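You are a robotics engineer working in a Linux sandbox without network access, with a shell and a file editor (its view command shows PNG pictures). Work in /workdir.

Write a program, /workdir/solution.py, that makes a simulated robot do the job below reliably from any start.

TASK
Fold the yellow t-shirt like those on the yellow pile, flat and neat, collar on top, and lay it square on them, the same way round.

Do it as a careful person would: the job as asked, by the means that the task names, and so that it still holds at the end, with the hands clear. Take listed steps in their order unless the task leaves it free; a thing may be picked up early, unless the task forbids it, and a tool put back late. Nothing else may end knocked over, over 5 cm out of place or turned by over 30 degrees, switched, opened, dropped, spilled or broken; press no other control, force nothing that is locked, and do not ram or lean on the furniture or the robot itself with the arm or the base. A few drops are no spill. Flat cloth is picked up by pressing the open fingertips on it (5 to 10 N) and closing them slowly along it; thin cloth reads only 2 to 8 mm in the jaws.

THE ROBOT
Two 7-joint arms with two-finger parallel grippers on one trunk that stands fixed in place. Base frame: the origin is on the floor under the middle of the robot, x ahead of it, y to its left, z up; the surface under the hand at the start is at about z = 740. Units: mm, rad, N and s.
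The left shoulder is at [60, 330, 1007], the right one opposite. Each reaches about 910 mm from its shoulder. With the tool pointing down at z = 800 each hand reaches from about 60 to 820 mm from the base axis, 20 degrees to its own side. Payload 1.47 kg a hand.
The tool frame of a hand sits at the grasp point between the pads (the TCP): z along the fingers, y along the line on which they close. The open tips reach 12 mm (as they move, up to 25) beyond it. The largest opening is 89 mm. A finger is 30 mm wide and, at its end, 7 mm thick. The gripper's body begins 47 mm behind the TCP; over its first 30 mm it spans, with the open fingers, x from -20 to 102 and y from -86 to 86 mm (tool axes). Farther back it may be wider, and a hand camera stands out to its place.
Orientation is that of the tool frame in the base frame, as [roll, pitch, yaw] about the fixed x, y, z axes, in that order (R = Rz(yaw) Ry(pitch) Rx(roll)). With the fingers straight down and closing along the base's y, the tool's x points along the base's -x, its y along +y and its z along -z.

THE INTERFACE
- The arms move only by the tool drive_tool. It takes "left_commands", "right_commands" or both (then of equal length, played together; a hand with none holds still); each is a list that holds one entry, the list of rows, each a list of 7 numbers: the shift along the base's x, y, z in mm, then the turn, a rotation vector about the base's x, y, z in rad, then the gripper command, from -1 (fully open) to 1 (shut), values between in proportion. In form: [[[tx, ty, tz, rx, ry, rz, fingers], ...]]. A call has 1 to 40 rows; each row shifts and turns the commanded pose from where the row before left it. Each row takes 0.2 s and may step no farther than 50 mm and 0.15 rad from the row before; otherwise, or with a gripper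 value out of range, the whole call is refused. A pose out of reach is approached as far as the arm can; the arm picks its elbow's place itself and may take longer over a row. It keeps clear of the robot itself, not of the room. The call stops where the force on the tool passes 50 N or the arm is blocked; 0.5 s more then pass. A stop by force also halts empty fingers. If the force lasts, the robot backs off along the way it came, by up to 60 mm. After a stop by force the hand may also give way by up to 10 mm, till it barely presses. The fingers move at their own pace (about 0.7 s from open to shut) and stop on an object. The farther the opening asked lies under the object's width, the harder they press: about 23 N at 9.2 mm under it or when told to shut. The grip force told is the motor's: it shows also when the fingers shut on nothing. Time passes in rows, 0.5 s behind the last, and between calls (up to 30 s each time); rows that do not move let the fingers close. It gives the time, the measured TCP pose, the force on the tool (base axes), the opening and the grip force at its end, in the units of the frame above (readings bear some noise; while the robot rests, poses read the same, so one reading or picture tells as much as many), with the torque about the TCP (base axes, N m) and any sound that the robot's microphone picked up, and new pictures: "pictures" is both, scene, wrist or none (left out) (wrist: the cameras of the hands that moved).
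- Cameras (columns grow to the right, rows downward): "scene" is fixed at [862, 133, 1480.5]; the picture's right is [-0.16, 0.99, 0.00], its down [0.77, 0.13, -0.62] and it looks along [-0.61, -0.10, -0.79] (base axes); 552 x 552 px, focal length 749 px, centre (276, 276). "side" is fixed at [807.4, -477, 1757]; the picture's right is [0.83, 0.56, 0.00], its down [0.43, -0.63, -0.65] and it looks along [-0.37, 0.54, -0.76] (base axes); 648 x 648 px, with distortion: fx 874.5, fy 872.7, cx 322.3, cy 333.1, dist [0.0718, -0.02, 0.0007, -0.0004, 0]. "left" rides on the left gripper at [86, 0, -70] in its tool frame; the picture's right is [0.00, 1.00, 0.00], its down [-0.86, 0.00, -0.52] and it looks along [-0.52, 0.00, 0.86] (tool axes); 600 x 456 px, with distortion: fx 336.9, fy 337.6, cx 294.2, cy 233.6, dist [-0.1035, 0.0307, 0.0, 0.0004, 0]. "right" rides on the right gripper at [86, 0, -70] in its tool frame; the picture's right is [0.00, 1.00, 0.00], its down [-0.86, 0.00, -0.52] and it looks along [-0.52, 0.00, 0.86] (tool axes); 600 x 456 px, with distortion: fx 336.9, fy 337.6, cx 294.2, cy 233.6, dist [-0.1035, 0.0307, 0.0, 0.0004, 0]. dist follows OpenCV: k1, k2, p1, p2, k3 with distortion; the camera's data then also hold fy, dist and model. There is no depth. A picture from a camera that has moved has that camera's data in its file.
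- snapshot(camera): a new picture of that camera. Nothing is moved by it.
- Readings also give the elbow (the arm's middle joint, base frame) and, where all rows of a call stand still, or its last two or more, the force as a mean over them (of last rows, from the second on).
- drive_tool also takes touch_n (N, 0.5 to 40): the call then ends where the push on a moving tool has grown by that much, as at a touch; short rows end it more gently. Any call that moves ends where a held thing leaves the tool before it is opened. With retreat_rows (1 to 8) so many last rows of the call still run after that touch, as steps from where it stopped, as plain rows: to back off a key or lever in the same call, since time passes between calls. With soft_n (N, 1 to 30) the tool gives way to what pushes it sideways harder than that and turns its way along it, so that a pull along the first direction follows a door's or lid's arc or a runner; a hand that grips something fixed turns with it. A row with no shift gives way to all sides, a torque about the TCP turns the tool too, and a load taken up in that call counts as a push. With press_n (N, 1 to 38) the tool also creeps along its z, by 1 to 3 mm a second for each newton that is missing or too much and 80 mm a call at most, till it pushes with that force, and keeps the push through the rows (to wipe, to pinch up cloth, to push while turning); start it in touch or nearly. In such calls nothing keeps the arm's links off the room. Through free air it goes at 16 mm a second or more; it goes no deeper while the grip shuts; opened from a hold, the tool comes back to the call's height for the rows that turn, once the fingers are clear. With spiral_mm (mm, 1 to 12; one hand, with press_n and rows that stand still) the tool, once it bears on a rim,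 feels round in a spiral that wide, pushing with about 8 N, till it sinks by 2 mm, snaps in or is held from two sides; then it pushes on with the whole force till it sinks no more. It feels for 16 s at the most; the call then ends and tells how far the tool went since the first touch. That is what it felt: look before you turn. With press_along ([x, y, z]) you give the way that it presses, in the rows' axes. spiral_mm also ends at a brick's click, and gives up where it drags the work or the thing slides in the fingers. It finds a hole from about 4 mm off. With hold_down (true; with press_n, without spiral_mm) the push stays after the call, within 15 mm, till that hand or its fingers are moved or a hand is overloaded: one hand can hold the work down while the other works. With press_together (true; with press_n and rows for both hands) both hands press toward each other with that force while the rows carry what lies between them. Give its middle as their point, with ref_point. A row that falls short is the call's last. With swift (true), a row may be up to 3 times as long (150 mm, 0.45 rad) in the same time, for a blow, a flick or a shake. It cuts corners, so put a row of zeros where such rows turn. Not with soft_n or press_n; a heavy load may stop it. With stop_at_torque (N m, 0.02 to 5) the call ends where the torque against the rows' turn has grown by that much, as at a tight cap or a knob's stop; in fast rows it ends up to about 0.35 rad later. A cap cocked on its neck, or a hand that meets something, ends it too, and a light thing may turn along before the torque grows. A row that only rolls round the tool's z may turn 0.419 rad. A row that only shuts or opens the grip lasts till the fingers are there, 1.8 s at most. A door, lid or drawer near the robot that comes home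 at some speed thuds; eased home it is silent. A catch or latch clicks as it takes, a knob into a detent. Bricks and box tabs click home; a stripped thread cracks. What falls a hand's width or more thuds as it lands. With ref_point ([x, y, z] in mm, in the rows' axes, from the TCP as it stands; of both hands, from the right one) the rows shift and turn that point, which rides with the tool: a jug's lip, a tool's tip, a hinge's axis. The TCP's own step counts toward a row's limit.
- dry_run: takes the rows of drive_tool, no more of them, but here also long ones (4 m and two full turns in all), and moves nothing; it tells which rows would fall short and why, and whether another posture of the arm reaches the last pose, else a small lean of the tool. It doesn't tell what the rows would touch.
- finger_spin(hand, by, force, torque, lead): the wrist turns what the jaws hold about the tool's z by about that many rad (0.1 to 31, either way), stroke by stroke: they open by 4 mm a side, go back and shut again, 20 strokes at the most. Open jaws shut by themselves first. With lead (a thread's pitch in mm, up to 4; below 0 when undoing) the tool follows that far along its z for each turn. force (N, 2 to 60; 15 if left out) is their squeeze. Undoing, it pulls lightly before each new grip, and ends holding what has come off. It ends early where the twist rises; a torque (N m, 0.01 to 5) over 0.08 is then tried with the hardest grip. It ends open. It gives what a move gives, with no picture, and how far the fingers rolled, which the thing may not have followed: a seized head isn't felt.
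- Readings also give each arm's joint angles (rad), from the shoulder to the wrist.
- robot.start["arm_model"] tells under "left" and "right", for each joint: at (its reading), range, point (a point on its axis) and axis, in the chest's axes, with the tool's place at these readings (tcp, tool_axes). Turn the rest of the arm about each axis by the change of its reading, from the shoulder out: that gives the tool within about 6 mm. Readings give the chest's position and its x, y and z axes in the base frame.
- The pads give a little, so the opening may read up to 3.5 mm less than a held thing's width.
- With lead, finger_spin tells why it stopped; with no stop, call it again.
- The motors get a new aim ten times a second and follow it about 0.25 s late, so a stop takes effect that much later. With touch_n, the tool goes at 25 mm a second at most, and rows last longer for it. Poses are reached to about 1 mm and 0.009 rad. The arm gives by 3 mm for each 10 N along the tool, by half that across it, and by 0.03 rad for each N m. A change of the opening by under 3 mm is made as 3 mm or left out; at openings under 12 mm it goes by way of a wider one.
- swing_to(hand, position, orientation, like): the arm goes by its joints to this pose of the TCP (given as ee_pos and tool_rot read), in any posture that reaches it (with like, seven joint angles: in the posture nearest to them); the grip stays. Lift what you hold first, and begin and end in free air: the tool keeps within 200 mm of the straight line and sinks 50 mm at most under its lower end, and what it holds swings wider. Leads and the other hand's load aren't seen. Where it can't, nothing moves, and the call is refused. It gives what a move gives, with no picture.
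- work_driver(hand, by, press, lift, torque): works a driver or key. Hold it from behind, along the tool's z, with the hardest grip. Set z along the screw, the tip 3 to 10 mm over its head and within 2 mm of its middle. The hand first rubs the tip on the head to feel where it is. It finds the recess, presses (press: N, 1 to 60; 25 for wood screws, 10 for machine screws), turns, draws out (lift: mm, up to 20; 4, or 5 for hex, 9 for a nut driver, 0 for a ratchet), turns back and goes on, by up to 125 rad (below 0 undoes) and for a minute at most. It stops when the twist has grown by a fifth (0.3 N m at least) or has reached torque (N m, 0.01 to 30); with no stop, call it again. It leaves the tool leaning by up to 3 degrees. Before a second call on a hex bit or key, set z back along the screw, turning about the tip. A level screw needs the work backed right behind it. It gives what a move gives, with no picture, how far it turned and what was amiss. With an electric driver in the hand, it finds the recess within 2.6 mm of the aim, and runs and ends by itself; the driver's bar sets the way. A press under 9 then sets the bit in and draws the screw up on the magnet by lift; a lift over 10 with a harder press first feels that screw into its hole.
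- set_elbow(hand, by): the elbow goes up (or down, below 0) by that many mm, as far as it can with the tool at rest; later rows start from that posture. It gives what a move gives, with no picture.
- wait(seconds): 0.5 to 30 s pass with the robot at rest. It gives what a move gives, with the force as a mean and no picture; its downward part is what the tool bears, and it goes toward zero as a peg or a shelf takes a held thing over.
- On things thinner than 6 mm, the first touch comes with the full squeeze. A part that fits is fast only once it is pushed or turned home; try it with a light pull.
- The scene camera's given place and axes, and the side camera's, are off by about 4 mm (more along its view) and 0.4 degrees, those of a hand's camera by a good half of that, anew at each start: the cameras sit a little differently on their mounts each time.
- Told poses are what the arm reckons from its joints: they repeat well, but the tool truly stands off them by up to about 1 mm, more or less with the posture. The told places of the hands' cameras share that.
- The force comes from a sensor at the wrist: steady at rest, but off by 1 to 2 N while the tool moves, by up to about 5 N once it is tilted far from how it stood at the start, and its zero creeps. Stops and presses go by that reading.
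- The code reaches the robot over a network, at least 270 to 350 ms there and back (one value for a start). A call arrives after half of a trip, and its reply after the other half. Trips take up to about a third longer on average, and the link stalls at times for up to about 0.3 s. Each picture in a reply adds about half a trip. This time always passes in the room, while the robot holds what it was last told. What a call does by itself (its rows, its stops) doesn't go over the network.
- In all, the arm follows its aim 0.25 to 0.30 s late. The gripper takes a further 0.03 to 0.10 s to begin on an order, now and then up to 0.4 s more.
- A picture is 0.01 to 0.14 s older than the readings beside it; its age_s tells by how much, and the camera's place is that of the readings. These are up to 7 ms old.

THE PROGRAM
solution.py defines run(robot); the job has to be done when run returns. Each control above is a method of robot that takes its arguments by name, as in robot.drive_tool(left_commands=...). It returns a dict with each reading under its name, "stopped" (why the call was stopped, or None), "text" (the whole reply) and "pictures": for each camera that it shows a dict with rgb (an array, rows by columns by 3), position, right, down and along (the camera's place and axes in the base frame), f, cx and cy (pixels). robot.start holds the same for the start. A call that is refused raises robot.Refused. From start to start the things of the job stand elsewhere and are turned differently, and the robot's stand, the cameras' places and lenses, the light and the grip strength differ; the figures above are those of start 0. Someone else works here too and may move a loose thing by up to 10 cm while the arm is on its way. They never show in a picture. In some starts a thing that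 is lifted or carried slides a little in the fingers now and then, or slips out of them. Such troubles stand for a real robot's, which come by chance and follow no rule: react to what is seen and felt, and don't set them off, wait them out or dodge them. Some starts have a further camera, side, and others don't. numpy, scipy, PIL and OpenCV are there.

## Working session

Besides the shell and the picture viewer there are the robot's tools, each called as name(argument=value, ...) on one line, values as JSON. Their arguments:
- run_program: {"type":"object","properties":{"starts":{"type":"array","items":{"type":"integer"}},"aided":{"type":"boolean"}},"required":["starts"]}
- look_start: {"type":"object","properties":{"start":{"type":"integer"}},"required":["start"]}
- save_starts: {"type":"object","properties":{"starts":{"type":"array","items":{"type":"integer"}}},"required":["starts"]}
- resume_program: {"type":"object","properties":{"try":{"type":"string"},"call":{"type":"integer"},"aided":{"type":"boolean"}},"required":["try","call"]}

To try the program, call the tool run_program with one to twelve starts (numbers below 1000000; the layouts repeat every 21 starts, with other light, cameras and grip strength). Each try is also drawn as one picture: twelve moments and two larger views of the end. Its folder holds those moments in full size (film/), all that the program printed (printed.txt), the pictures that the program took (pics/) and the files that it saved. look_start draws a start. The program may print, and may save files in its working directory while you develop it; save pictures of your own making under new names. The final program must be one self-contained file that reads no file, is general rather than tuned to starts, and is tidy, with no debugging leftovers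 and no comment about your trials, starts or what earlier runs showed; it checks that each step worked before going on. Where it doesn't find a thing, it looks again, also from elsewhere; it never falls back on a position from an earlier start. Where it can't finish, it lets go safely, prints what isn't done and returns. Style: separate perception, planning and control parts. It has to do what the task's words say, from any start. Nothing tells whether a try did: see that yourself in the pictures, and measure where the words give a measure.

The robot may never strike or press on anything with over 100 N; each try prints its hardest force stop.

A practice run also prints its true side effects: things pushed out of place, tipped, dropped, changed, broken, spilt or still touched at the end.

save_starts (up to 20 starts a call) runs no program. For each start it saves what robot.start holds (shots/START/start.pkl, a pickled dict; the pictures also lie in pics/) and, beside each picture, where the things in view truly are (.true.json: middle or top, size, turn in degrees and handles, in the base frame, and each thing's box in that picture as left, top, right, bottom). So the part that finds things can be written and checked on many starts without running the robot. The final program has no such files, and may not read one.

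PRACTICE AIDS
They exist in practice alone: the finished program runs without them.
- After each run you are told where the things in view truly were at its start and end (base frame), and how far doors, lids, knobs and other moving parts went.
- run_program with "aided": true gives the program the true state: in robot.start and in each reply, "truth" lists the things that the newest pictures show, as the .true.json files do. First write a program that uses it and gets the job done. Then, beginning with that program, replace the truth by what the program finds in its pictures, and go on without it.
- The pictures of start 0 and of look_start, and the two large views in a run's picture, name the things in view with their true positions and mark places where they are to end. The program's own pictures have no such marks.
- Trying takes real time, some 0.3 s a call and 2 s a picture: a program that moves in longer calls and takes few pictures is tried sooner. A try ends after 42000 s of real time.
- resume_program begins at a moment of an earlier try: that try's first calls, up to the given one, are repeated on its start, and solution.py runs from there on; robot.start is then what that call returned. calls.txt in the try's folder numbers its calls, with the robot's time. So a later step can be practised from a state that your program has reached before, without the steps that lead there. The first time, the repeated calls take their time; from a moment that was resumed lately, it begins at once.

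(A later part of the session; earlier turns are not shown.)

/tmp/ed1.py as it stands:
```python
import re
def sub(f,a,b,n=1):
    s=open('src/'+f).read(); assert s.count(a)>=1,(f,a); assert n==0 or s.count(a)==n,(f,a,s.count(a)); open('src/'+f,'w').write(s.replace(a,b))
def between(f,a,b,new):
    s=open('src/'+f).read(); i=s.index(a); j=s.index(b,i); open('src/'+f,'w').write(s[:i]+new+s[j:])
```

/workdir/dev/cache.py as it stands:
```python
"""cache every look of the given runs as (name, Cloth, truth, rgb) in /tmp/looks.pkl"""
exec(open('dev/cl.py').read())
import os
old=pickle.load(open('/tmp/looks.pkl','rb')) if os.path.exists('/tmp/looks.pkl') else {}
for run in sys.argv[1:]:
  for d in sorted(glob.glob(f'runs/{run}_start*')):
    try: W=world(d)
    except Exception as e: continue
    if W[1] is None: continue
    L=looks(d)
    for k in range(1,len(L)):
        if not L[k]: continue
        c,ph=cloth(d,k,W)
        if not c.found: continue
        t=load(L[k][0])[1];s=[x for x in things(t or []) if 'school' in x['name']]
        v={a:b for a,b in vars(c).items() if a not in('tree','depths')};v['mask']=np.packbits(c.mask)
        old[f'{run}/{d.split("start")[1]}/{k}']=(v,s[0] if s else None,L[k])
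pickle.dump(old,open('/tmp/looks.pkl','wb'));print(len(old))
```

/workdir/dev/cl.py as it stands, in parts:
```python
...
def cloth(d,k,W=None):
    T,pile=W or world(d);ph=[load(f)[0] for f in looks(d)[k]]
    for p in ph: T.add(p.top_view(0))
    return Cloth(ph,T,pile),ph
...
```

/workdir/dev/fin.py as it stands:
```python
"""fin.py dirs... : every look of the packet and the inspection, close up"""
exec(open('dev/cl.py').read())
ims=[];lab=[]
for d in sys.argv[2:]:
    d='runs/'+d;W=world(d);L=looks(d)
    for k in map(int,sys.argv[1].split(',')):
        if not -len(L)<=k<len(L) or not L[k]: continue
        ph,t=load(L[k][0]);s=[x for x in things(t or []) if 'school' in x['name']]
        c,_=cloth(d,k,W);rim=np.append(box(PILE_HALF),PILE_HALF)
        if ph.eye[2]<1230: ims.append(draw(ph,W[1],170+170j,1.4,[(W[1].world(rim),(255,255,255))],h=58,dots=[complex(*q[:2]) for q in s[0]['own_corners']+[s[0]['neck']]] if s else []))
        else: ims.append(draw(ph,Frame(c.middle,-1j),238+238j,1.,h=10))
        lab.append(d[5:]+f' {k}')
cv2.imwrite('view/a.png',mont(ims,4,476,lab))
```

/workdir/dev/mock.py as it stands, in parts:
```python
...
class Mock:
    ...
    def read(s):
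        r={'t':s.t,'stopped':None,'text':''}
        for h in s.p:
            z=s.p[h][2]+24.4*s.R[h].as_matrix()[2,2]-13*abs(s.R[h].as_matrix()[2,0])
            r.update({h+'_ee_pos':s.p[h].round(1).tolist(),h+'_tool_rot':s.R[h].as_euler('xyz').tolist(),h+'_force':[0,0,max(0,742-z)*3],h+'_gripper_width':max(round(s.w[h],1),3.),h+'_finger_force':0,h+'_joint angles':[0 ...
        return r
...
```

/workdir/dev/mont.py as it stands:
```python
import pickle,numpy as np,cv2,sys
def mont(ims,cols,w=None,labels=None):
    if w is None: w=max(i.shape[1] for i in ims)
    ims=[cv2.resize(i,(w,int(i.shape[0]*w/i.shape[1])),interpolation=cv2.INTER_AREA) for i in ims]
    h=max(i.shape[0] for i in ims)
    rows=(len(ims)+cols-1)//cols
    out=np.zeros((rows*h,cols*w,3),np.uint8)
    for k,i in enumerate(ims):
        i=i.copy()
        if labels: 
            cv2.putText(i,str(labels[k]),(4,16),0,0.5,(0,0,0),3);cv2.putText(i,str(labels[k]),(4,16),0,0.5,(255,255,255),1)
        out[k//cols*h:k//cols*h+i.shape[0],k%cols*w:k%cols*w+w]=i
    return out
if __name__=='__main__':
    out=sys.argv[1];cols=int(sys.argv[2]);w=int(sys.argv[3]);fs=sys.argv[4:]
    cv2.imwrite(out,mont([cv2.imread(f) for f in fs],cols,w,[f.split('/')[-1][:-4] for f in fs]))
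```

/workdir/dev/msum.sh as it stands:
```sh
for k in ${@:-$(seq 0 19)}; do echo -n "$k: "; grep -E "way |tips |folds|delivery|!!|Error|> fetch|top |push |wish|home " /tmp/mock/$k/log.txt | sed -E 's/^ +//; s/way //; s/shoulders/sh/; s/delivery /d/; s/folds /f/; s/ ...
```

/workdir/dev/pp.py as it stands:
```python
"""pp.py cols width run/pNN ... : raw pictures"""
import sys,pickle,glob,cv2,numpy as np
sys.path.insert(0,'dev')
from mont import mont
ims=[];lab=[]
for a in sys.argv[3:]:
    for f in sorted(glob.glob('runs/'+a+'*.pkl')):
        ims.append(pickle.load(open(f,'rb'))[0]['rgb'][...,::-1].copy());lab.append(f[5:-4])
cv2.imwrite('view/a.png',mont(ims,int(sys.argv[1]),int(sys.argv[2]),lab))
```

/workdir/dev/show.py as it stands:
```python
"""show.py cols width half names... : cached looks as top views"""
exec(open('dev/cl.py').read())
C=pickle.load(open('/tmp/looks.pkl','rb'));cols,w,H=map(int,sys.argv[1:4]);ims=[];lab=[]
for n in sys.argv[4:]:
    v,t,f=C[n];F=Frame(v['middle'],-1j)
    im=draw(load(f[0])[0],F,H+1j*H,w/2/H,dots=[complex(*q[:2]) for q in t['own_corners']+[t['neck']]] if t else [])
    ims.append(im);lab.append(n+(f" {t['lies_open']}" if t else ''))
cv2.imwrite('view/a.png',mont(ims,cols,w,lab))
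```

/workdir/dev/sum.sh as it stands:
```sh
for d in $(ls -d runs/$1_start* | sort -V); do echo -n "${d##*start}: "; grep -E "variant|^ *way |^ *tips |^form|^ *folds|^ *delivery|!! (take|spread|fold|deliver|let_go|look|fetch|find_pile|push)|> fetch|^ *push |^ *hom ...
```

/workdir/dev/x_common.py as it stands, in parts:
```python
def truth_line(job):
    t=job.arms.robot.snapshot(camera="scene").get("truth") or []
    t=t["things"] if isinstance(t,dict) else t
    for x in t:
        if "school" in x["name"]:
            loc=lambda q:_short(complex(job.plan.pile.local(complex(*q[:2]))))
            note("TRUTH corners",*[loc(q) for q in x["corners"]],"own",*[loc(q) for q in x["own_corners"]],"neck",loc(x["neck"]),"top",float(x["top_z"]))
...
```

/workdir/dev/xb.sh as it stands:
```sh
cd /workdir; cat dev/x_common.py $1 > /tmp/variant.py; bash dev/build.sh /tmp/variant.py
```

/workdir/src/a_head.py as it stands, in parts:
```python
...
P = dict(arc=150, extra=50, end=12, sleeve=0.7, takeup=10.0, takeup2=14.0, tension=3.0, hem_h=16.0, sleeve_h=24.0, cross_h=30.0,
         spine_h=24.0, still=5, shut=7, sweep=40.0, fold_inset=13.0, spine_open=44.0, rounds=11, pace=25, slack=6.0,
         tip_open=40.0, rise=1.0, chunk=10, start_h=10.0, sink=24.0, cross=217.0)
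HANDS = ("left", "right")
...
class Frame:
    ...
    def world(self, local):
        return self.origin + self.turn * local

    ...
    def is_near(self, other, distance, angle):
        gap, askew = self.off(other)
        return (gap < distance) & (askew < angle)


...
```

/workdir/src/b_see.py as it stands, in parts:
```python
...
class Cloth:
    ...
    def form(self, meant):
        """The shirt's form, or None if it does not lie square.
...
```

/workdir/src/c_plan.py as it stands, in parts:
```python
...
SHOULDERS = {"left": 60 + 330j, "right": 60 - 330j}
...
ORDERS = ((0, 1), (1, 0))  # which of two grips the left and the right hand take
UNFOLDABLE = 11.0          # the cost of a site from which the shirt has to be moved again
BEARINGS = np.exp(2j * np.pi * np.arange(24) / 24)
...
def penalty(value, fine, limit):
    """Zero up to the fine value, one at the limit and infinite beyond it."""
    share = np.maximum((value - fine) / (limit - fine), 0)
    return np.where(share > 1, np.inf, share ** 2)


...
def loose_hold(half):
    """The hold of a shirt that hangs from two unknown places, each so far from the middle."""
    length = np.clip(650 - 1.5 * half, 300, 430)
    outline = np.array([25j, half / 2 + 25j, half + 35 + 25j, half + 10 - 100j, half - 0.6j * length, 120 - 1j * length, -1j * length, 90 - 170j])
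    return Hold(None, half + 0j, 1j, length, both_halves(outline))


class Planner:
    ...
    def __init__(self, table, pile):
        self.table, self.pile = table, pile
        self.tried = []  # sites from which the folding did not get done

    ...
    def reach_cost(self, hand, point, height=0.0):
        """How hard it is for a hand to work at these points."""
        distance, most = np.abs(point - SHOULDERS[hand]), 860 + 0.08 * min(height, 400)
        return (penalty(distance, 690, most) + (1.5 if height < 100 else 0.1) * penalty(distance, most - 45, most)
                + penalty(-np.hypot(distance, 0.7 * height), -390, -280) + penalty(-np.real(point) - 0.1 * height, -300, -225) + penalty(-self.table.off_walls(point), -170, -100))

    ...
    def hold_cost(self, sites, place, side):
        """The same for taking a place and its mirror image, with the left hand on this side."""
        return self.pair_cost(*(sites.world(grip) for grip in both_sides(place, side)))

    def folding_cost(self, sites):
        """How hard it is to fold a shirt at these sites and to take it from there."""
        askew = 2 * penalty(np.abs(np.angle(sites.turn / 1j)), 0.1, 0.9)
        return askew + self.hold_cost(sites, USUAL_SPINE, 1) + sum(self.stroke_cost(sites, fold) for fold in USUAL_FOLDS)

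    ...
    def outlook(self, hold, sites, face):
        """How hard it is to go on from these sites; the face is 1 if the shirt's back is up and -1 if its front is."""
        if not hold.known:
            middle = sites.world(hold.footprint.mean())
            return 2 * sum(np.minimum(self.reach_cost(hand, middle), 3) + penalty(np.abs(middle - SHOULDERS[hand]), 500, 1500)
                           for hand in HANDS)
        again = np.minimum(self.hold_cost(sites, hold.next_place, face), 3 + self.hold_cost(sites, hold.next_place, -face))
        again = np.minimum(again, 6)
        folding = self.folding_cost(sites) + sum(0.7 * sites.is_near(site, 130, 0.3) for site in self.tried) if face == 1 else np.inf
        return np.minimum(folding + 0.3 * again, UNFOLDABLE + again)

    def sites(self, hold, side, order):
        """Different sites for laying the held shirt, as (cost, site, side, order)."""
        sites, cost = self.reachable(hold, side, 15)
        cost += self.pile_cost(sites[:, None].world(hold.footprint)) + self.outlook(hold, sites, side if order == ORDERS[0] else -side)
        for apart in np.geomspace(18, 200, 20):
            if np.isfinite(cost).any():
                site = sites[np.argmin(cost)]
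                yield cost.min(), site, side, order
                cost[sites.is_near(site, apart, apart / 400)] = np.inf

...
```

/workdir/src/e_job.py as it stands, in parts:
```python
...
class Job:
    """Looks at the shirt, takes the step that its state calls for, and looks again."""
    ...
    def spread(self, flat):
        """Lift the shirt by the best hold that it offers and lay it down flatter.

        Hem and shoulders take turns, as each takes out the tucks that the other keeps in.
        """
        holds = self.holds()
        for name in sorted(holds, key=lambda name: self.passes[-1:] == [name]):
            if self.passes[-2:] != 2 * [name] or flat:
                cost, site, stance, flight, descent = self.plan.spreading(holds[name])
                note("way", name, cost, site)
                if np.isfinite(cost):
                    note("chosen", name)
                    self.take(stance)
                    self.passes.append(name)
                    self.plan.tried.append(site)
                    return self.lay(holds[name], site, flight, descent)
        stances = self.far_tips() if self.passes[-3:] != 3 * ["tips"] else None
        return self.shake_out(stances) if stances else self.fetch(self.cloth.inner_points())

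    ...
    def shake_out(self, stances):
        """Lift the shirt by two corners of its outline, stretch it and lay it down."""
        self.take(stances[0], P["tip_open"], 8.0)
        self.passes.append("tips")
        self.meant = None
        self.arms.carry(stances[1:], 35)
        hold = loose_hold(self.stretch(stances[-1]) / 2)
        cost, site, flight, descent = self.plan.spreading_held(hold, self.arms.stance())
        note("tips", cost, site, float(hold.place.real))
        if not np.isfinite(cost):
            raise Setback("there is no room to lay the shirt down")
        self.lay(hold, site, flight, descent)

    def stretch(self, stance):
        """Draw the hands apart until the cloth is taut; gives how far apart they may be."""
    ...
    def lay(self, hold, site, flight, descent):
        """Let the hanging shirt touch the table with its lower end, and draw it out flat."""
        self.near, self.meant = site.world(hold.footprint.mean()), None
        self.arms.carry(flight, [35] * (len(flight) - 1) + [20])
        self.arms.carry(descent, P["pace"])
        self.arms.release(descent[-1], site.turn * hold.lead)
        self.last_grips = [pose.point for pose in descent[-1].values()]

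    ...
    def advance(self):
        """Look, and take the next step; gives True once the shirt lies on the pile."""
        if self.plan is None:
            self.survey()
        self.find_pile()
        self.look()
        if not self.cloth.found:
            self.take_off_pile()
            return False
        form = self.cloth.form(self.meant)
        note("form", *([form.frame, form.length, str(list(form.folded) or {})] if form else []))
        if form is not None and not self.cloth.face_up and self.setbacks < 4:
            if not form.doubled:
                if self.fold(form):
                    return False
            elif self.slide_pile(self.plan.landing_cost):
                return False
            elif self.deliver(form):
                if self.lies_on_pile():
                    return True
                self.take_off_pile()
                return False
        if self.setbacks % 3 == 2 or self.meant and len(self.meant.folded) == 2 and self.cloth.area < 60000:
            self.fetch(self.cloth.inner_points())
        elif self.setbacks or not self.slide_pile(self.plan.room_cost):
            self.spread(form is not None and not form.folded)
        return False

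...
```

```bash
cd /workdir && cat > /tmp/e2.py <<'E'
exec(open('/tmp/ed1.py').read())
sub('c_plan.py','''    outline = np.array([25j, half / 2 + 25j, half + 35 + 25j, half + 10 - 100j, half - 0.6j * length, 120 - 1j * length, -1j * length, 90 - 170j])
''','''    end = -1j * (length + 30)
    outline = np.array([25j, half / 2 + 25j, half + 35 + 25j, half + 10 - 100j, half + 0.55 * end, 120 + end, end, 90 - 170j])
''')
sub('c_plan.py','self.tried = []  # sites from which the folding did not get done','self.tried = []  # sites that have not led on, and are shunned for that')
between('c_plan.py','        if not hold.known:\n            middle','    def sites(','''        shunned = sum(0.7 * sites.is_near(site, 100, 0.3) for site in self.tried)
        if not hold.known:
            middle = sites.world(hold.footprint.mean())
            return shunned + 2 * sum(np.minimum(self.reach_cost(hand, middle), 3) + penalty(np.abs(middle - SHOULDERS[hand]), 500, 1500)
                                     for hand in HANDS)
        again = np.minimum(self.hold_cost(sites, hold.next_place, face), 3 + self.hold_cost(sites, hold.next_place, -face))
        again = np.minimum(again, 6)
        folding = self.folding_cost(sites) if face == 1 else np.inf
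        return shunned + np.minimum(folding + 0.3 * again, UNFOLDABLE + again)

''')
sub('e_job.py','''                    self.plan.tried.append(site)\n''','')
sub('e_job.py','''        self.lay(hold, site, flight, descent)

    def stretch''','''        self.plan.tried.append(site)
        self.lay(hold, site, flight, descent)

    def stretch''')
sub('e_job.py','''        if self.setbacks % 3 == 2 or self.meant''','''        if form and not self.cloth.face_up:
            self.plan.tried.append(form.frame)
        if self.setbacks % 3 == 2 or self.meant''')
E
python /tmp/e2.py; bash dev/build.sh dev/v0.py; (python dev/mock.py 0 3 4 9 1 > /tmp/m1 2>&1 & python dev/mock.py 12 18 19 16 > /tmp/m2 2>&1; wait); cat /tmp/m1 /tmp/m2 | grep -v Done | tr '\n' ';'; echo; bash dev/msum.sh 0 3 4 9 12 18 19 1 16
```

```text
1716 solution.py
0 cpu 16 t 305 0 setbacks;3 cpu 13 t 273 0 setbacks;4 cpu 12 t 279 0 setbacks;9 cpu 9 t 229 0 setbacks;1 cpu 9 t 236 0 setbacks;12 cpu 9 t 280 0 setbacks;18 cpu 16 t 320 0 setbacks;19 cpu 13 t 285 0 setbacks;16 cpu 8 t 229 0 setbacks;
0: wish 61 8.6 7.4;push right 739,-244@-61 729,-226@-61;.;tips 1.3 425,90@90 189.0;.;hem 8.0 350,165@90;.;sh 5.9 350,165@82;f[0.6 0.2];f[0.2];f[1.6];wish 156 4.7 3.3;push right 736,-231@-59 633,-51@-61;.;d1.3;top;home 640,-56@-60 739,-244@-61;wish 260 201.4 1.3;push right 640,-56@-60 739,-244@-61;home 745,-249@-60 739,-244@-61;

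3: .;tips 2.8 835,135@-90 185.8;.;hem 7.7 400,135@82;.;sh 9.3 400,150@82;f[1.0 0.5];f[0.5];f[2.7];wish 502 2.4 2.0;push right 668,-254@-65 591,-136@-56;.;d1.2;top;home 597,-141@-54 668,-254@-65;wish 423 81.5 1.2;push right 597,-141@-54 668,-254@-65;home 674,-259@-63 668,-254@-65;

4: wish 123 23.3 9.5;push left 666,-84@-121 602,-231@-95;.;tips 2.2 831,120@-90 187.6;.;hem 7.5 396,150@82;.;sh 9.0 396,150@82;f[1.0 0.5];f[0.4];f[2.3];.;d1.1;top;home 608,-236@-93 666,-84@-121;wish 87 128.6 1.7;push right 608,-236@-93 666,-84@-121;home 672,-88@-118 666,-84@-121;

9: .;tips 1.9 785,195@-90 187.3;.;hem 6.5 350,180@90;.;sh 7.6 350,180@90;f[0.5 0.1];f[0.1];f[2.3];.;d1.0;top;

12: wish 556 22.2 7.0;push left 594,60@-77 636,-218@-77;.;tips 1.1 796,150@-90 189.3;.;hem 4.2 361,120@90;.;sh 5.1 361,120@90;f[0.4 0.3];f[0.3];f[1.9];.;d1.2;top;home 642,-222@-76 594,60@-77;wish 442 364.0 1.4;push right 642,-222@-76 594,60@-77;home 600,55@-77 594,60@-77;

18: .;tips 1.8 816,0@-90 190.8;wish 462 9.6 7.7;push right 660,-584@-119 616,-332@-50;.;hem 6.4 396,45@90;.;sh 7.3 396,45@90;f[0.6 0.7];f[0.6];f[2.2];.;d1.0;top;home 622,-337@-48 660,-584@-119;wish 234 346.0 1.6;push right 622,-337@-48 660,-584@-119;home 666,-589@-116 660,-584@-119;

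19: wish 322 22.7 10.9;push left 668,37@-114 584,-254@-88;.;tips 2.2 822,105@-90 189.1;.;hem 7.8 402,105@82;.;sh 9.2 402,105@82;f[1.1 0.3];f[0.3];f[2.5];.;d1.1;top;home 590,-259@-85 668,37@-114;wish 211 427.6 1.8;push right 590,-259@-85 668,37@-114;home 673,32@-112 668,37@-114;

1: .;tips 0.2 730,30@-98 192.9;.;hem 2.5 325,75@82;.;sh 2.6 310,60@82;f[0.3 0.0];f[0.0];f[1.1];.;d1.2;top;

16: .;tips 0.2 706,150@-98 188.0;.;hem 4.8 331,165@90;.;sh 4.6 331,180@82;f[0.5 0.1];f[0.1];f[1.2];.;d0.9;top;
```

```bash
cd /workdir && sed -i 's/^UNFOLDABLE = 11.0 /UNFOLDABLE = 16.0 /' src/c_plan.py && cat > dev/v7.py <<'E'
def variant(robot):
    P.update(rounds=10, halt=True)
    lop=Job.lies_on_pile
    def lies(s):
        r=lop(s); truth_line(s); return r
    Job.lies_on_pile=lies
E
bash dev/xb.sh dev/v7.py
```

```text
1742 solution.py
```

run_program(starts=[1,2,7,8,13,16], aided=true)

```text
start 1: the program ran to its end; ended at 550 s after 218 calls; force stops 0; side effects: none; picture: runs/018_start1/film.png
truly, at the start (base frame, mm): yellow school t-shirt middle [412.0, -12.0, 766.0], its own corners (two of the hem, then the upper outer ends) [[429.0, -20.0, 741.0], [400.0, 40.0, 741.0], [382.0, 78.0, 745.0], [471.0, -91.0, 741.0]], the middle of its top edge [422.0, 103.0, 741.0], 24% lying open; folded yellow t-shirt middle [474.0, -332.0, 771.0], turned -69.0 degrees; folded yellow t-shirt middle [476.0, -339.0, 750.0], turned -71.0 degrees
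truly, at the end (base frame, mm): yellow school t-shirt middle [686.0, 87.0, 747.0], its own corners (two of the hem, then the upper outer ends) [[689.0, -173.0, 762.0], [458.0, -8.0, 747.0], [575.0, 291.0, 743.0], [708.0, 141.0, 767.0]], the middle of its top edge [727.0, 150.0, 771.0], 64% lying open; folded yellow t-shirt middle [474.0, -332.0, 771.0], turned -69.0 degrees; folded yellow t-shirt middle [476.0, -339.0, 750.0], turned -71.0 degrees
Not done: the shirt does not lie folded on the pile.

start 2: the program ran to its end; ended at 483 s after 182 calls; force stops 0; side effects: none; picture: runs/018_start2/film.png
truly, at the start (base frame, mm): yellow school t-shirt middle [519.0, 5.0, 766.0], its own corners (two of the hem, then the upper outer ends) [[536.0, -3.0, 741.0], [504.0, 56.0, 741.0], [483.0, 93.0, 745.0], [582.0, -71.0, 741.0]], the middle of its top edge [522.0, 120.0, 741.0], 24% lying open; folded yellow t-shirt middle [520.0, -234.0, 771.0], turned -65.0 degrees; folded yellow t-shirt middle [522.0, -244.0, 750.0], turned -68.0 degrees
truly, at the end (base frame, mm): yellow school t-shirt middle [514.0, 108.0, 745.0], its own corners (two of the hem, then the upper outer ends) [[745.0, 226.0, 763.0], [710.0, -73.0, 746.0], [411.0, -107.0, 741.0], [436.0, 346.0, 749.0]], the middle of its top edge [327.0, 120.0, 742.0], 92% lying open; folded yellow t-shirt middle [520.0, -234.0, 771.0], turned -65.0 degrees; folded yellow t-shirt middle [522.0, -244.0, 750.0], turned -68.0 degrees
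Not done: the shirt does not lie folded on the pile.

start 7: the program ran to its end; ended at 357 s after 146 calls; force stops 0; side effects: none; picture: runs/018_start7/film.png
truly, at the start (base frame, mm): yellow school t-shirt middle [425.0, 92.0, 766.0], its own corners (two of the hem, then the upper outer ends) [[441.0, 81.0, 741.0], [422.0, 145.0, 741.0], [409.0, 185.0, 745.0], [471.0, 4.0, 741.0]], the middle of its top edge [453.0, 203.0, 741.0], 24% lying open; folded yellow t-shirt middle [571.0, -250.0, 771.0], turned -73.0 degrees; folded yellow t-shirt middle [573.0, -254.0, 750.0], turned -75.0 degrees
truly, at the end (base frame, mm): yellow school t-shirt middle [580.0, -247.0, 798.0], its own corners (two of the hem, then the upper outer ends) [[630.0, -198.0, 804.0], [669.0, -261.0, 788.0], [608.0, -192.0, 803.0], [602.0, -253.0, 801.0]], the middle of its top edge [682.0, -216.0, 777.0], 26% lying open; folded yellow t-shirt middle [571.0, -250.0, 771.0], turned -73.0 degrees
Done: the shirt lies folded on the pile.

start 8: the program ran to its end; ended at 496 s after 193 calls; force stops 0; side effects: none; picture: runs/018_start8/film.png
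truly, at the start (base frame, mm): yellow school t-shirt middle [528.0, 194.0, 766.0], its own corners (two of the hem, then the upper outer ends) [[545.0, 185.0, 741.0], [519.0, 247.0, 741.0], [502.0, 285.0, 745.0], [584.0, 113.0, 741.0]], the middle of its top edge [543.0, 308.0, 741.0], 24% lying open; folded yellow t-shirt middle [523.0, -263.0, 771.0], turned -105.0 degrees; folded yellow t-shirt middle [519.0, -272.0, 750.0], turned -107.0 degrees
truly, at the end (base frame, mm): yellow school t-shirt middle [524.0, 67.0, 747.0], its own corners (two of the hem, then the upper outer ends) [[747.0, 82.0, 750.0], [730.0, -72.0, 746.0], [422.0, -83.0, 743.0], [437.0, 77.0, 755.0]], the middle of its top edge [343.0, 130.0, 742.0], 68% lying open; folded yellow t-shirt middle [523.0, -263.0, 771.0], turned -105.0 degrees; folded yellow t-shirt middle [519.0, -272.0, 750.0], turned -107.0 degrees
Not done: the shirt does not lie folded on the pile.

start 13: the program ran to its end; ended at 498 s after 192 calls; force stops 0; side effects: none; picture: runs/018_start13/film.png
truly, at the start (base frame, mm): yellow school t-shirt middle [393.0, 39.0, 766.0], its own corners (two of the hem, then the upper outer ends) [[410.0, 33.0, 741.0], [375.0, 90.0, 741.0], [353.0, 125.0, 745.0], [460.0, -33.0, 741.0]], the middle of its top edge [390.0, 154.0, 741.0], 24% lying open; folded yellow t-shirt middle [519.0, -392.0, 771.0], turned -64.0 degrees; folded yellow t-shirt middle [521.0, -403.0, 750.0], turned -66.0 degrees
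truly, at the end (base frame, mm): yellow school t-shirt middle [521.0, -1.0, 746.0], its own corners (two of the hem, then the upper outer ends) [[746.0, 144.0, 742.0], [740.0, -141.0, 742.0], [415.0, -185.0, 741.0], [426.0, 216.0, 745.0]], the middle of its top edge [331.0, -5.0, 742.0], 87% lying open; folded yellow t-shirt middle [519.0, -392.0, 771.0], turned -64.0 degrees; folded yellow t-shirt middle [521.0, -403.0, 750.0], turned -66.0 degrees
Not done: the shirt does not lie folded on the pile.

start 16: the program ran to its end; ended at 365 s after 150 calls; force stops 1, the hardest at 50 N; side effects: none; picture: runs/018_start16/film.png
truly, at the start (base frame, mm): yellow school t-shirt middle [391.0, 120.0, 766.0], its own corners (two of the hem, then the upper outer ends) [[408.0, 110.0, 741.0], [384.0, 173.0, 741.0], [369.0, 212.0, 745.0], [444.0, 36.0, 741.0]], the middle of its top edge [410.0, 233.0, 741.0], 24% lying open; folded yellow t-shirt middle [521.0, -201.0, 771.0], turned -95.0 degrees; folded yellow t-shirt middle [519.0, -214.0, 750.0], turned -97.0 degrees
truly, at the end (base frame, mm): yellow school t-shirt middle [519.0, -201.0, 798.0], its own corners (two of the hem, then the upper outer ends) [[598.0, -180.0, 794.0], [589.0, -231.0, 797.0], [536.0, -234.0, 812.0], [564.0, -145.0, 808.0]], the middle of its top edge [633.0, -209.0, 782.0], 25% lying open; folded yellow t-shirt middle [521.0, -201.0, 771.0], turned -95.0 degrees; folded yellow t-shirt middle [519.0, -214.0, 750.0], turned -97.0 degrees
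Setback: a pinch took no cloth
Done: the shirt lies folded on the pile.
```

```bash
cd /workdir; bash dev/sum.sh 018 700; grep -HE "^offs|^flat|TRUTH|STOP stopped in row [0-9]+.*force|the force" runs/018_start*/log.txt | sed 's/runs.018_start//;s/.log.txt//' | cut -c1-260; cat dev/sheet.py | head -5; python dev/sheet.py 018 10 196 1,2,3,4,5,6,7,8,9,10 300
```

```text
1: |;tips 0.3 @-90 150.2;|;hem 25.9 @-173;|;sh 3.1 @82;|;hem 2.2 @82;| @83 429.9 {};f[0.4 0.0];| @83 432.2 [1];f[0.0];| @83 426.7 [1, -1];f[1.3];| @83 201.4 [1, -1];d1.2;> fetch [(472,-330) (519,-311) (426,-349)] 41.0;|;tips 0.1 @-98 202.0;|;tips 0.4 @-112 170.8;
 t=549.7/2987
2: |;tips 0.6 @-90 144.6;|;hem 25.7 @-165;|;sh 4.9 @82;|;hem 2.9 @82;| @83 425.6 {};f[0.6 0.1];| @83 433.9 [1];f[0.1];| @83 435.7 [1, -1];f[1.7];|;> fetch arr(11,);|;tips 0.3 @-98 186.0;|;sh 3.3 @82;
 t=482.7/2426
7: |;tips 0.3 @-90 150.5;|;hem 25.8 @-173;|;sh 3.9 @90;| @92 433.3 {};f[0.2 0.2];| @92 433.4 [1];f[0.2];| @92 435.3 [1, -1];f[1.3];| @92 201.2 [1, -1];d1.3;top (-1,29) 3.9 [184.0 4.0 0.0 0.0];
 t=355.5/1847
8: |;tips 1.1 @-90 145.8;|;hem 26.1 @-173;|;sh 4.8 @82;|;hem 3.0 @90;| @91 434.2 {};f[0.4 0.2];|;hem 3.5 @90;|;tips 1.1 @-90 163.4;|;hem 2.9 @90;|;sh 3.8 @82;| @82 424.4 {};f[0.9 0.1];
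 t=496.1/2377
13: |;tips 0.1 @-90 151.5;|;tips 0.2 @-98 149.1;|;sh 25.3 @15;| @13 430.3 {};hem 2.9 @90;|;sh 2.5 @90;| @89 426.5 {};f[0.4 0.0];| @89 430.1 [1];f[0.0];|;hem 3.1 @98;|;sh 3.0 @90;|;hem 1.9 @90;
 t=498.2/2478
16: |;!! take ('a pinch took no cloth');!! spread ('a pinch took no cloth');|;tips 0.1 @-98 144.6;|;hem 25.6 @-173;|;sh 4.9 @82;| @82 432.1 {};f[0.6 0.1];| @82 432.1 [1];f[0.1];| @82 433.3 [1, -1];f[1.2];| @82 201.5 [1, -1];d1.0;top (1,23) 2.0 [40.0 0.0 0.0 0.0];
 t=363.2/1987
1:      #19 drive28 t=46.0/244 l:[ 435.2  158.2 1254.3]F[-0.5 -2.5 -0.3]w4.3 J[ 0.1 -0.   1.7 -1.1] ey324 r:[ 437.1 -160.4 1253.6]F[-0.1  2.7 -0.5]w4.3 J[0.4 0.2 1.8 1.6] ey-311 STOP stopped in row 10 (left hand): the force on the tool changed by as much as wa
1:flat 0.05 429.91 322.85 7.66 636.00
1:offs 432.26 [-10 -6 -4 0 1 1 1 0]
1:offs 426.72 [-4 -3 -2 3 3 4 2 1] [-10 -12 -12 -8 -8 -6 -5 -6]
1:offs 201.41 [-4 -2 0 2 5 7 8 11] [-6 -7 -7 -9 -12 -11 -11 -12]
1:TRUTH corners (77,128) (-85,116) (-65,-102) (77,-82) own (-51,83) (40,83) (47,49) (-62,47) neck (-8,117) top 821.00
1:      #193 drive24 t=478.1/2441 l:[ 521.9  306.6 1255.8]F[-0.4 -2.4 -0.3]w6.8 J[-0.   0.1  1.5  1.6] ey331 r:[ 522.5 -123.4 1257.5]F[-0.5  3.1 -0.2]w2.9 J[ 0.1  0.4  1.4 -1.3] ey-320 STOP stopped in row 17 (right hand): the force on the tool changed by as mu
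1:      #213 drive20 t=533.8/2851 l:[ 551.5  275.7 1252.3]F[-0.3 -1.1 -0.7]w7.2 J[-0.2 -0.1  1.6  1.7] ey324 r:[ 552.2  -88.3 1255.8]F[-0.7  1.8  0.4]w2.9 J[ 0.2  0.3  1.4 -1.2] ey-311 STOP stopped in row 6 (left hand): the force on the tool changed by as much
13:      #19 drive27 t=43.5/233 l:[ 435.   215.1 1254.1]F[-0.2 -1.5 -0.5]w5.2 J[-0.1 -0.   1.8 -1.3] ey341 r:[ 436.  -105.4 1253.5]F[ 0.1  1.4 -0.4]w5.9 J[0.4 0.1 1.8 1.8] ey-309 STOP stopped in row 10 (left hand): the force on the tool changed by as much as w
13:      #41 drive23 t=98.5/541 l:[ 438.1  120.3 1254.1]F[ 0.3 -0.6 -0.5]w6.5 J[-0.3  0.3  1.8 -1.1] ey327 r:[ 436.8 -202.2 1252.8]F[ 0.   1.7 -0.4]w3.6 J[ 0.2  0.2  1.8 -1.3] ey-320 STOP stopped in row 5 (left hand): the force on the tool changed by as much a
13:flat 0.10 430.30 320.49 7.26 4476.00
13:flat 0.03 426.52 318.81 8.16 2780.00
13:offs 430.17 [-2 0 -2 1 2 3 2 -3]
13:offs 429.79 [-2 -1 -1 1 2 3 0 -3] [-3 18 18 -1 -2 -4 -7 -8]
16:      #17 drive12 t=29.4/54 l:[376.7 250.6 767.2]F[0.  0.6 1.4]w31.3 J[-0.5  0.5  0.3 -1.5] ey327 r:[464.2  13.6 767.6]F[-0.1  0.2  0.5]w34.3 J[ 0.2  0.2  0.6 -1.4] ey-244 STOP stopped in row 6 (left hand): the force on the tool passed its limit at 50 N (th
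16:      #36 drive29 t=74.0/374 l:[ 441.8  258.3 1256. ]F[ 0.2 -1.7 -0.8]w4.8 J[-0.5  0.3  2.  -1.4] ey343 r:[ 436.6  -59.1 1254.9]F[ 0.   1.5 -0.4]w4.4 J[ 0.2  0.2  1.7 -1. ] ey-311 STOP stopped in row 10 (left hand): the force on the tool changed by as much 
16:flat 0.06 432.13 321.00 7.71 1188.00
16:offs 432.12 [-9 -4 -3 1 2 1 -1 -3]
16:offs 433.37 [-9 -4 -3 1 3 3 2 0] [-9 -5 -3 -2 -2 -3 -6 -7]
16:offs 201.57 [-7 -6 -4 -2 -1 -1 0 3] [-7 -5 -4 -3 -3 -5 -4 -4]
16:TRUTH corners (65,118) (-85,104) (-70,-99) (74,-97) own (-30,75) (22,70) (28,17) (-62,39) neck (-3,112) top 823.00
2:      #19 drive28 t=43.3/215 l:[ 535.7  176.5 1255.3]F[-0.6 -1.6 -0.4]w4.8 J[ 0.1  0.1  1.6 -1.3] ey317 r:[ 535.6 -134.  1253.8]F[ 0.5  2.  -0.2]w4.8 J[0.6 0.  1.6 1.9] ey-312 STOP stopped in row 9 (right hand): the force on the tool changed by as much as wa
2:flat 0.06 425.67 322.23 8.08 440.00
2:offs 433.97 [-7 -5 -5 -1 0 -1 -3 -6]
2:offs 435.79 [-7 -5 -5 -1 0 -1 -3 -4] [-9 -9 -9 -7 -8 -8 -6 -11]
2:      #160 drive28 t=416.6/2077 l:[ 538.1  298.5 1256.8]F[-0.7 -2.2 -0.6]w4.3 J[-0.   0.2  1.7 -1.6] ey333 r:[ 536.7 -103.1 1256.1]F[0.6 2.3 0.5]w4.1 J[ 0.3  0.4  1.4 -1.3] ey-315 STOP stopped in row 18 (right hand): the force on the tool changed by as much 
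7:      #19 drive27 t=48.1/273 l:[ 448.6  264.3 1256.1]F[-0.2 -2.   0. ]w4.8 J[-0.5  0.3  1.9 -1.4] ey348 r:[ 444.5  -64.3 1255.5]F[ 1.6  1.7 -0.9]w4.8 J[ 0.2  0.2  1.6 -1. ] ey-315 STOP stopped in row 9 (right hand): the force on the tool changed by as much a
7:flat 0.06 433.32 321.79 2.88 912.00
7:offs 433.45 [-8 -5 -7 -6 -5 -3 -3 -4]
7:offs 435.30 [-7 -5 -5 -4 -4 -1 1 2] [-7 -6 -7 -8 -9 -9 -8 -11]
7:offs 201.24 [-6 -6 -5 -7 -7 -9 -10 -11] [-6 -4 -3 -2 -3 -2 -3 0]
7:TRUTH corners (86,120) (-65,115) (-70,-90) (75,-88) own (-32,72) (40,91) (-44,53) (12,29) neck (1,117) top 821.00
8:      #19 drive27 t=39.8/170 l:[ 548.9  256.5 1256. ]F[-0.2 -1.6 -0.4]w4.0 J[-0.2  0.1  1.6 -1.5] ey327 r:[ 545.5  -61.1 1256. ]F[ 0.2  1.3 -0.3]w3.6 J[ 0.1  0.2  1.3 -1.1] ey-308 STOP stopped in row 9 (left hand): the force on the tool changed by as much as
8:flat 0.05 434.24 322.09 3.97 160.00
8:offs 430.86 [-18 -16 -15 -12 -7 -2 -1 -1]
8:      #135 drive22 t=346.0/1692 l:[ 439.1  249.1 1251.8]F[ 0.2 -2.3 -0.3]w2.5 J[ 0.   0.   1.9 -1.4] ey325 r:[ 435.8  -93.4 1253. ]F[ 0.3  2.1 -0.3]w2.9 J[0.3 0.  1.8 1.8] ey-307 STOP stopped in row 7 (right hand): the force on the tool changed by as much as
8:flat 0.01 424.41 315.76 4.71 1236.00
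"""sheet.py RUN cols width sel : top views of chosen pictures (sel: 'look' = last picture of every look, or index list into those)"""
import sys,pickle,glob,re,os
sys.path.insert(0,'dev')
from lib import ortho,TZ
from mont import mont
```

```bash
cd /workdir && grep -nE -B4 -A3 "passed its limit" runs/018_start16/log.txt | cut -c1-420; python dev/fin.py -3,-2,-1 018_start7 018_start16 >/dev/null; cp view/a.png view/b.png; python dev/fin.py -7,-6,-5,-4 018_start1 018_start2; python - <<'E'
import cv2,numpy as np
a=cv2.imread('/workdir/view/a.png');b=cv2.imread('/workdir/view/b.png')
cv2.imwrite('/workdir/view/a.png',cv2.resize(np.vstack([b,a]),None,fx=.8,fy=.8,interpolation=cv2.INTER_AREA))
E
```

```text
22-      #13 snap p05_left open=0.24
23-      #14 snap p06_right open=0.24
24-      #15 drive2 t=24.4/20 l:[375.9 249.8 818.7]F[-0.2  0.  -0.3]w40.5 J[-0.4  0.1  0.5 -1.2] ey367 r:[464.3  13.7 819.8]F[-0.1  0.1  0.3]w39.6 J[ 0.2  0.2  0.7 -1.4] ey-255  
25-      #16 drive5 t=27.1/30 l:[375.6 250.1 774.9]F[0.  0.1 0.2]w40.5 J[-0.5  0.5  0.3 -1.4] ey337 r:[463.6  13.3 774.3]F[0.  0.2 0. ]w39.6 J[ 0.2  0.2  0.6 -1.4] ey-246  
26:      #17 drive12 t=29.4/54 l:[376.7 250.6 767.2]F[0.  0.6 1.4]w31.3 J[-0.5  0.5  0.3 -1.5] ey327 r:[464.2  13.6 767.6]F[-0.1  0.2  0.5]w34.3 J[ 0.2  0.2  0.6 -1.4] ey-244 STOP stopped in row 6 (left hand): the force on the tool passed its limit at 50 N (the readings are from after the stop); the commanded pose is now the measured one 
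27-      !! take Setback('a pinch took no cloth')
28-    !! shake_out Setback('a pinch took no cloth')
29-  !! spread Setback('a pinch took no cloth')
```

View /workdir/view/a.png

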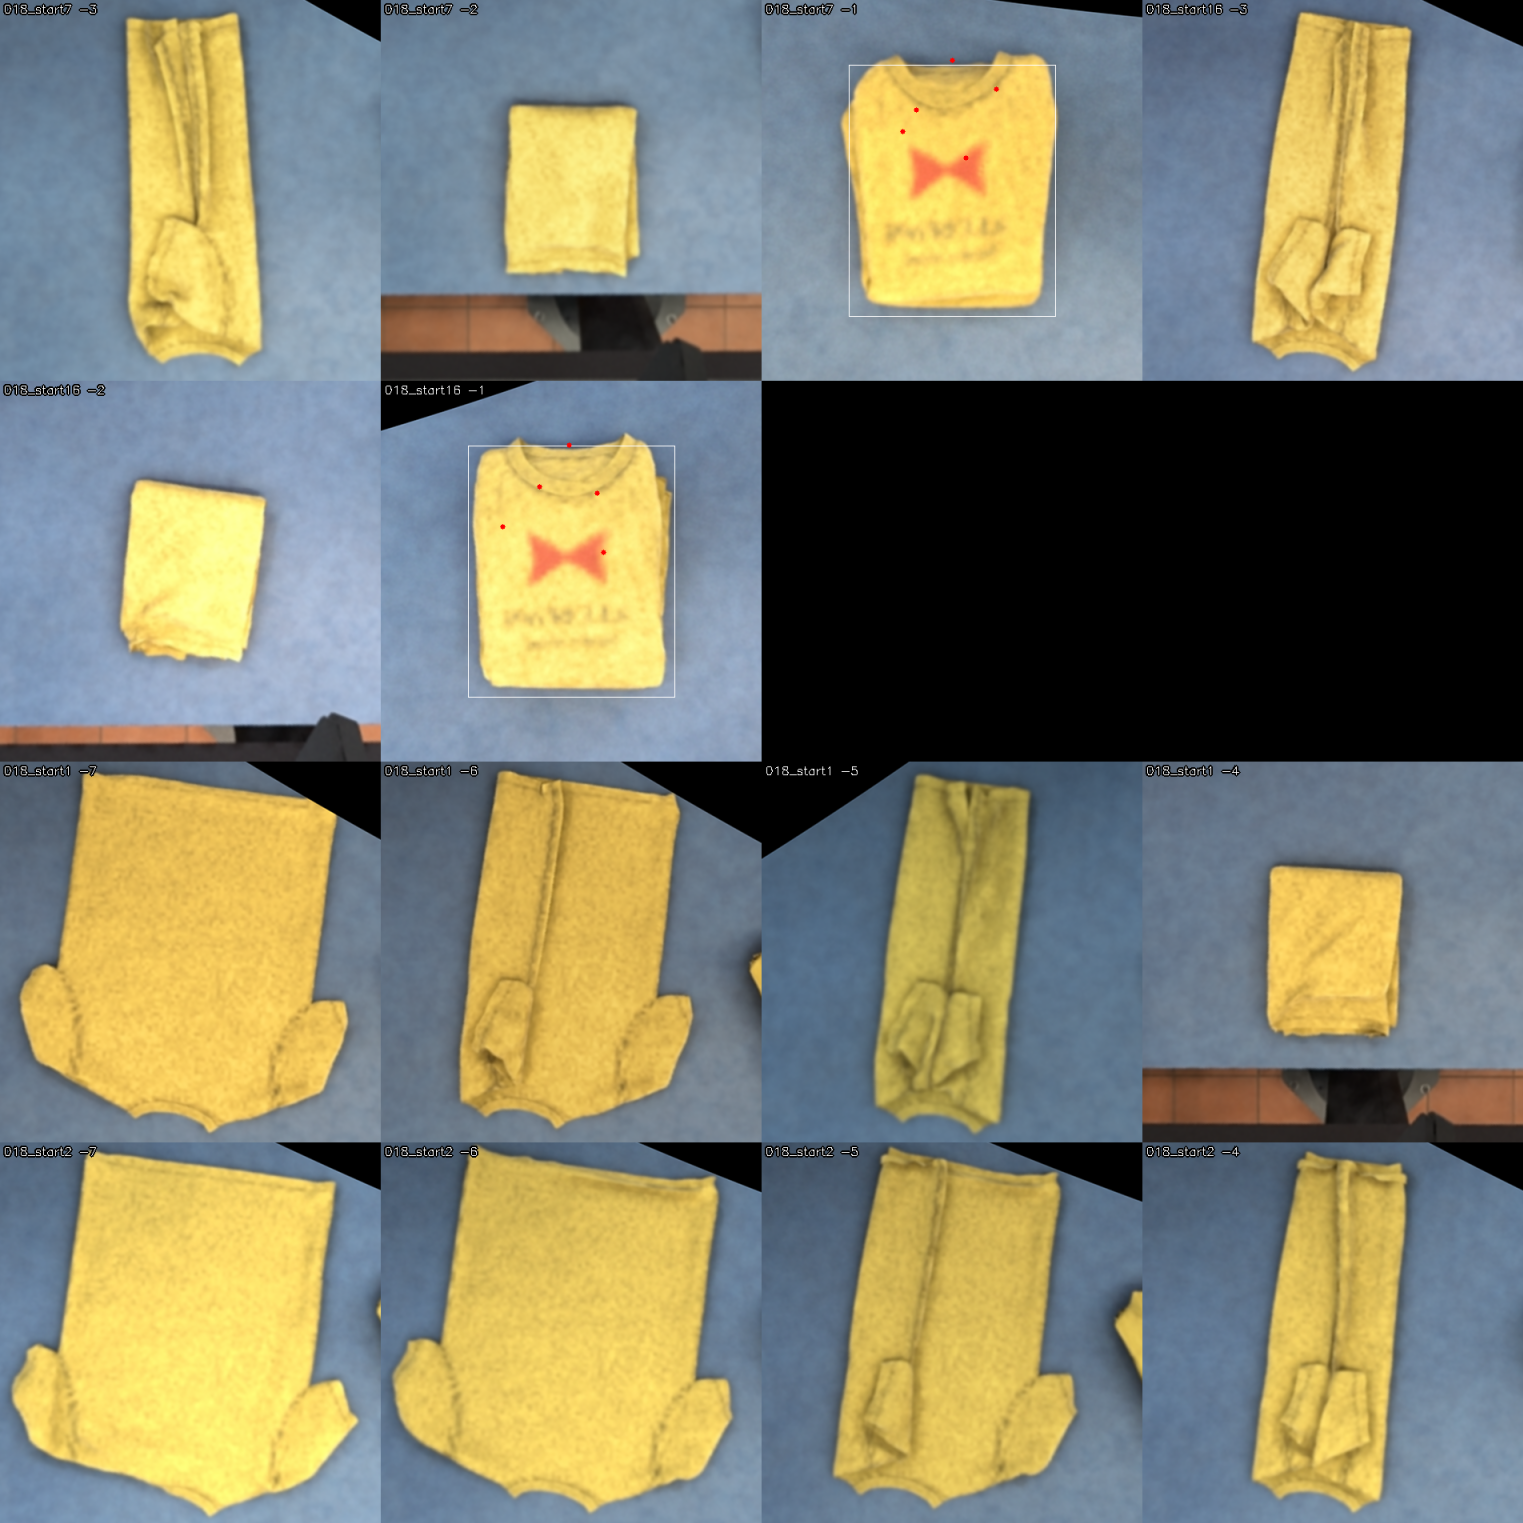

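```bash
cd /workdir && python dev/cache.py 018 && python dev/show.py 6 320 300 018/2/8 018/8/4 018/8/5 018/8/6 018/8/7 018/8/8 018/13/5 018/13/6 018/13/7 018/13/8 018/13/9 018/13/10 && cp view/a.png view/b.png && grep -A8 "> lies_on_pile" runs/018_start1/log.txt | grep snap && python dev/pp.py 3 640 $(grep -A8 "> lies_on_pile" runs/018_start1/log.txt | grep snap | awk '{print "018_start1/"$3}') 018_start16/p05 && python - <<'E'
import cv2,numpy as np
a=cv2.imread('/workdir/view/a.png');b=cv2.imread('/workdir/view/b.png')
cv2.imwrite('/workdir/view/a.png',np.vstack([b,a]))
E
```

```text
379Traceback (most recent call last):
  File "/workdir/dev/show.py", line 5, in <module>
    v,t,f=C[n];F=Frame(v['middle'],-1j)
          ~^^^
KeyError: '018/13/10'
```

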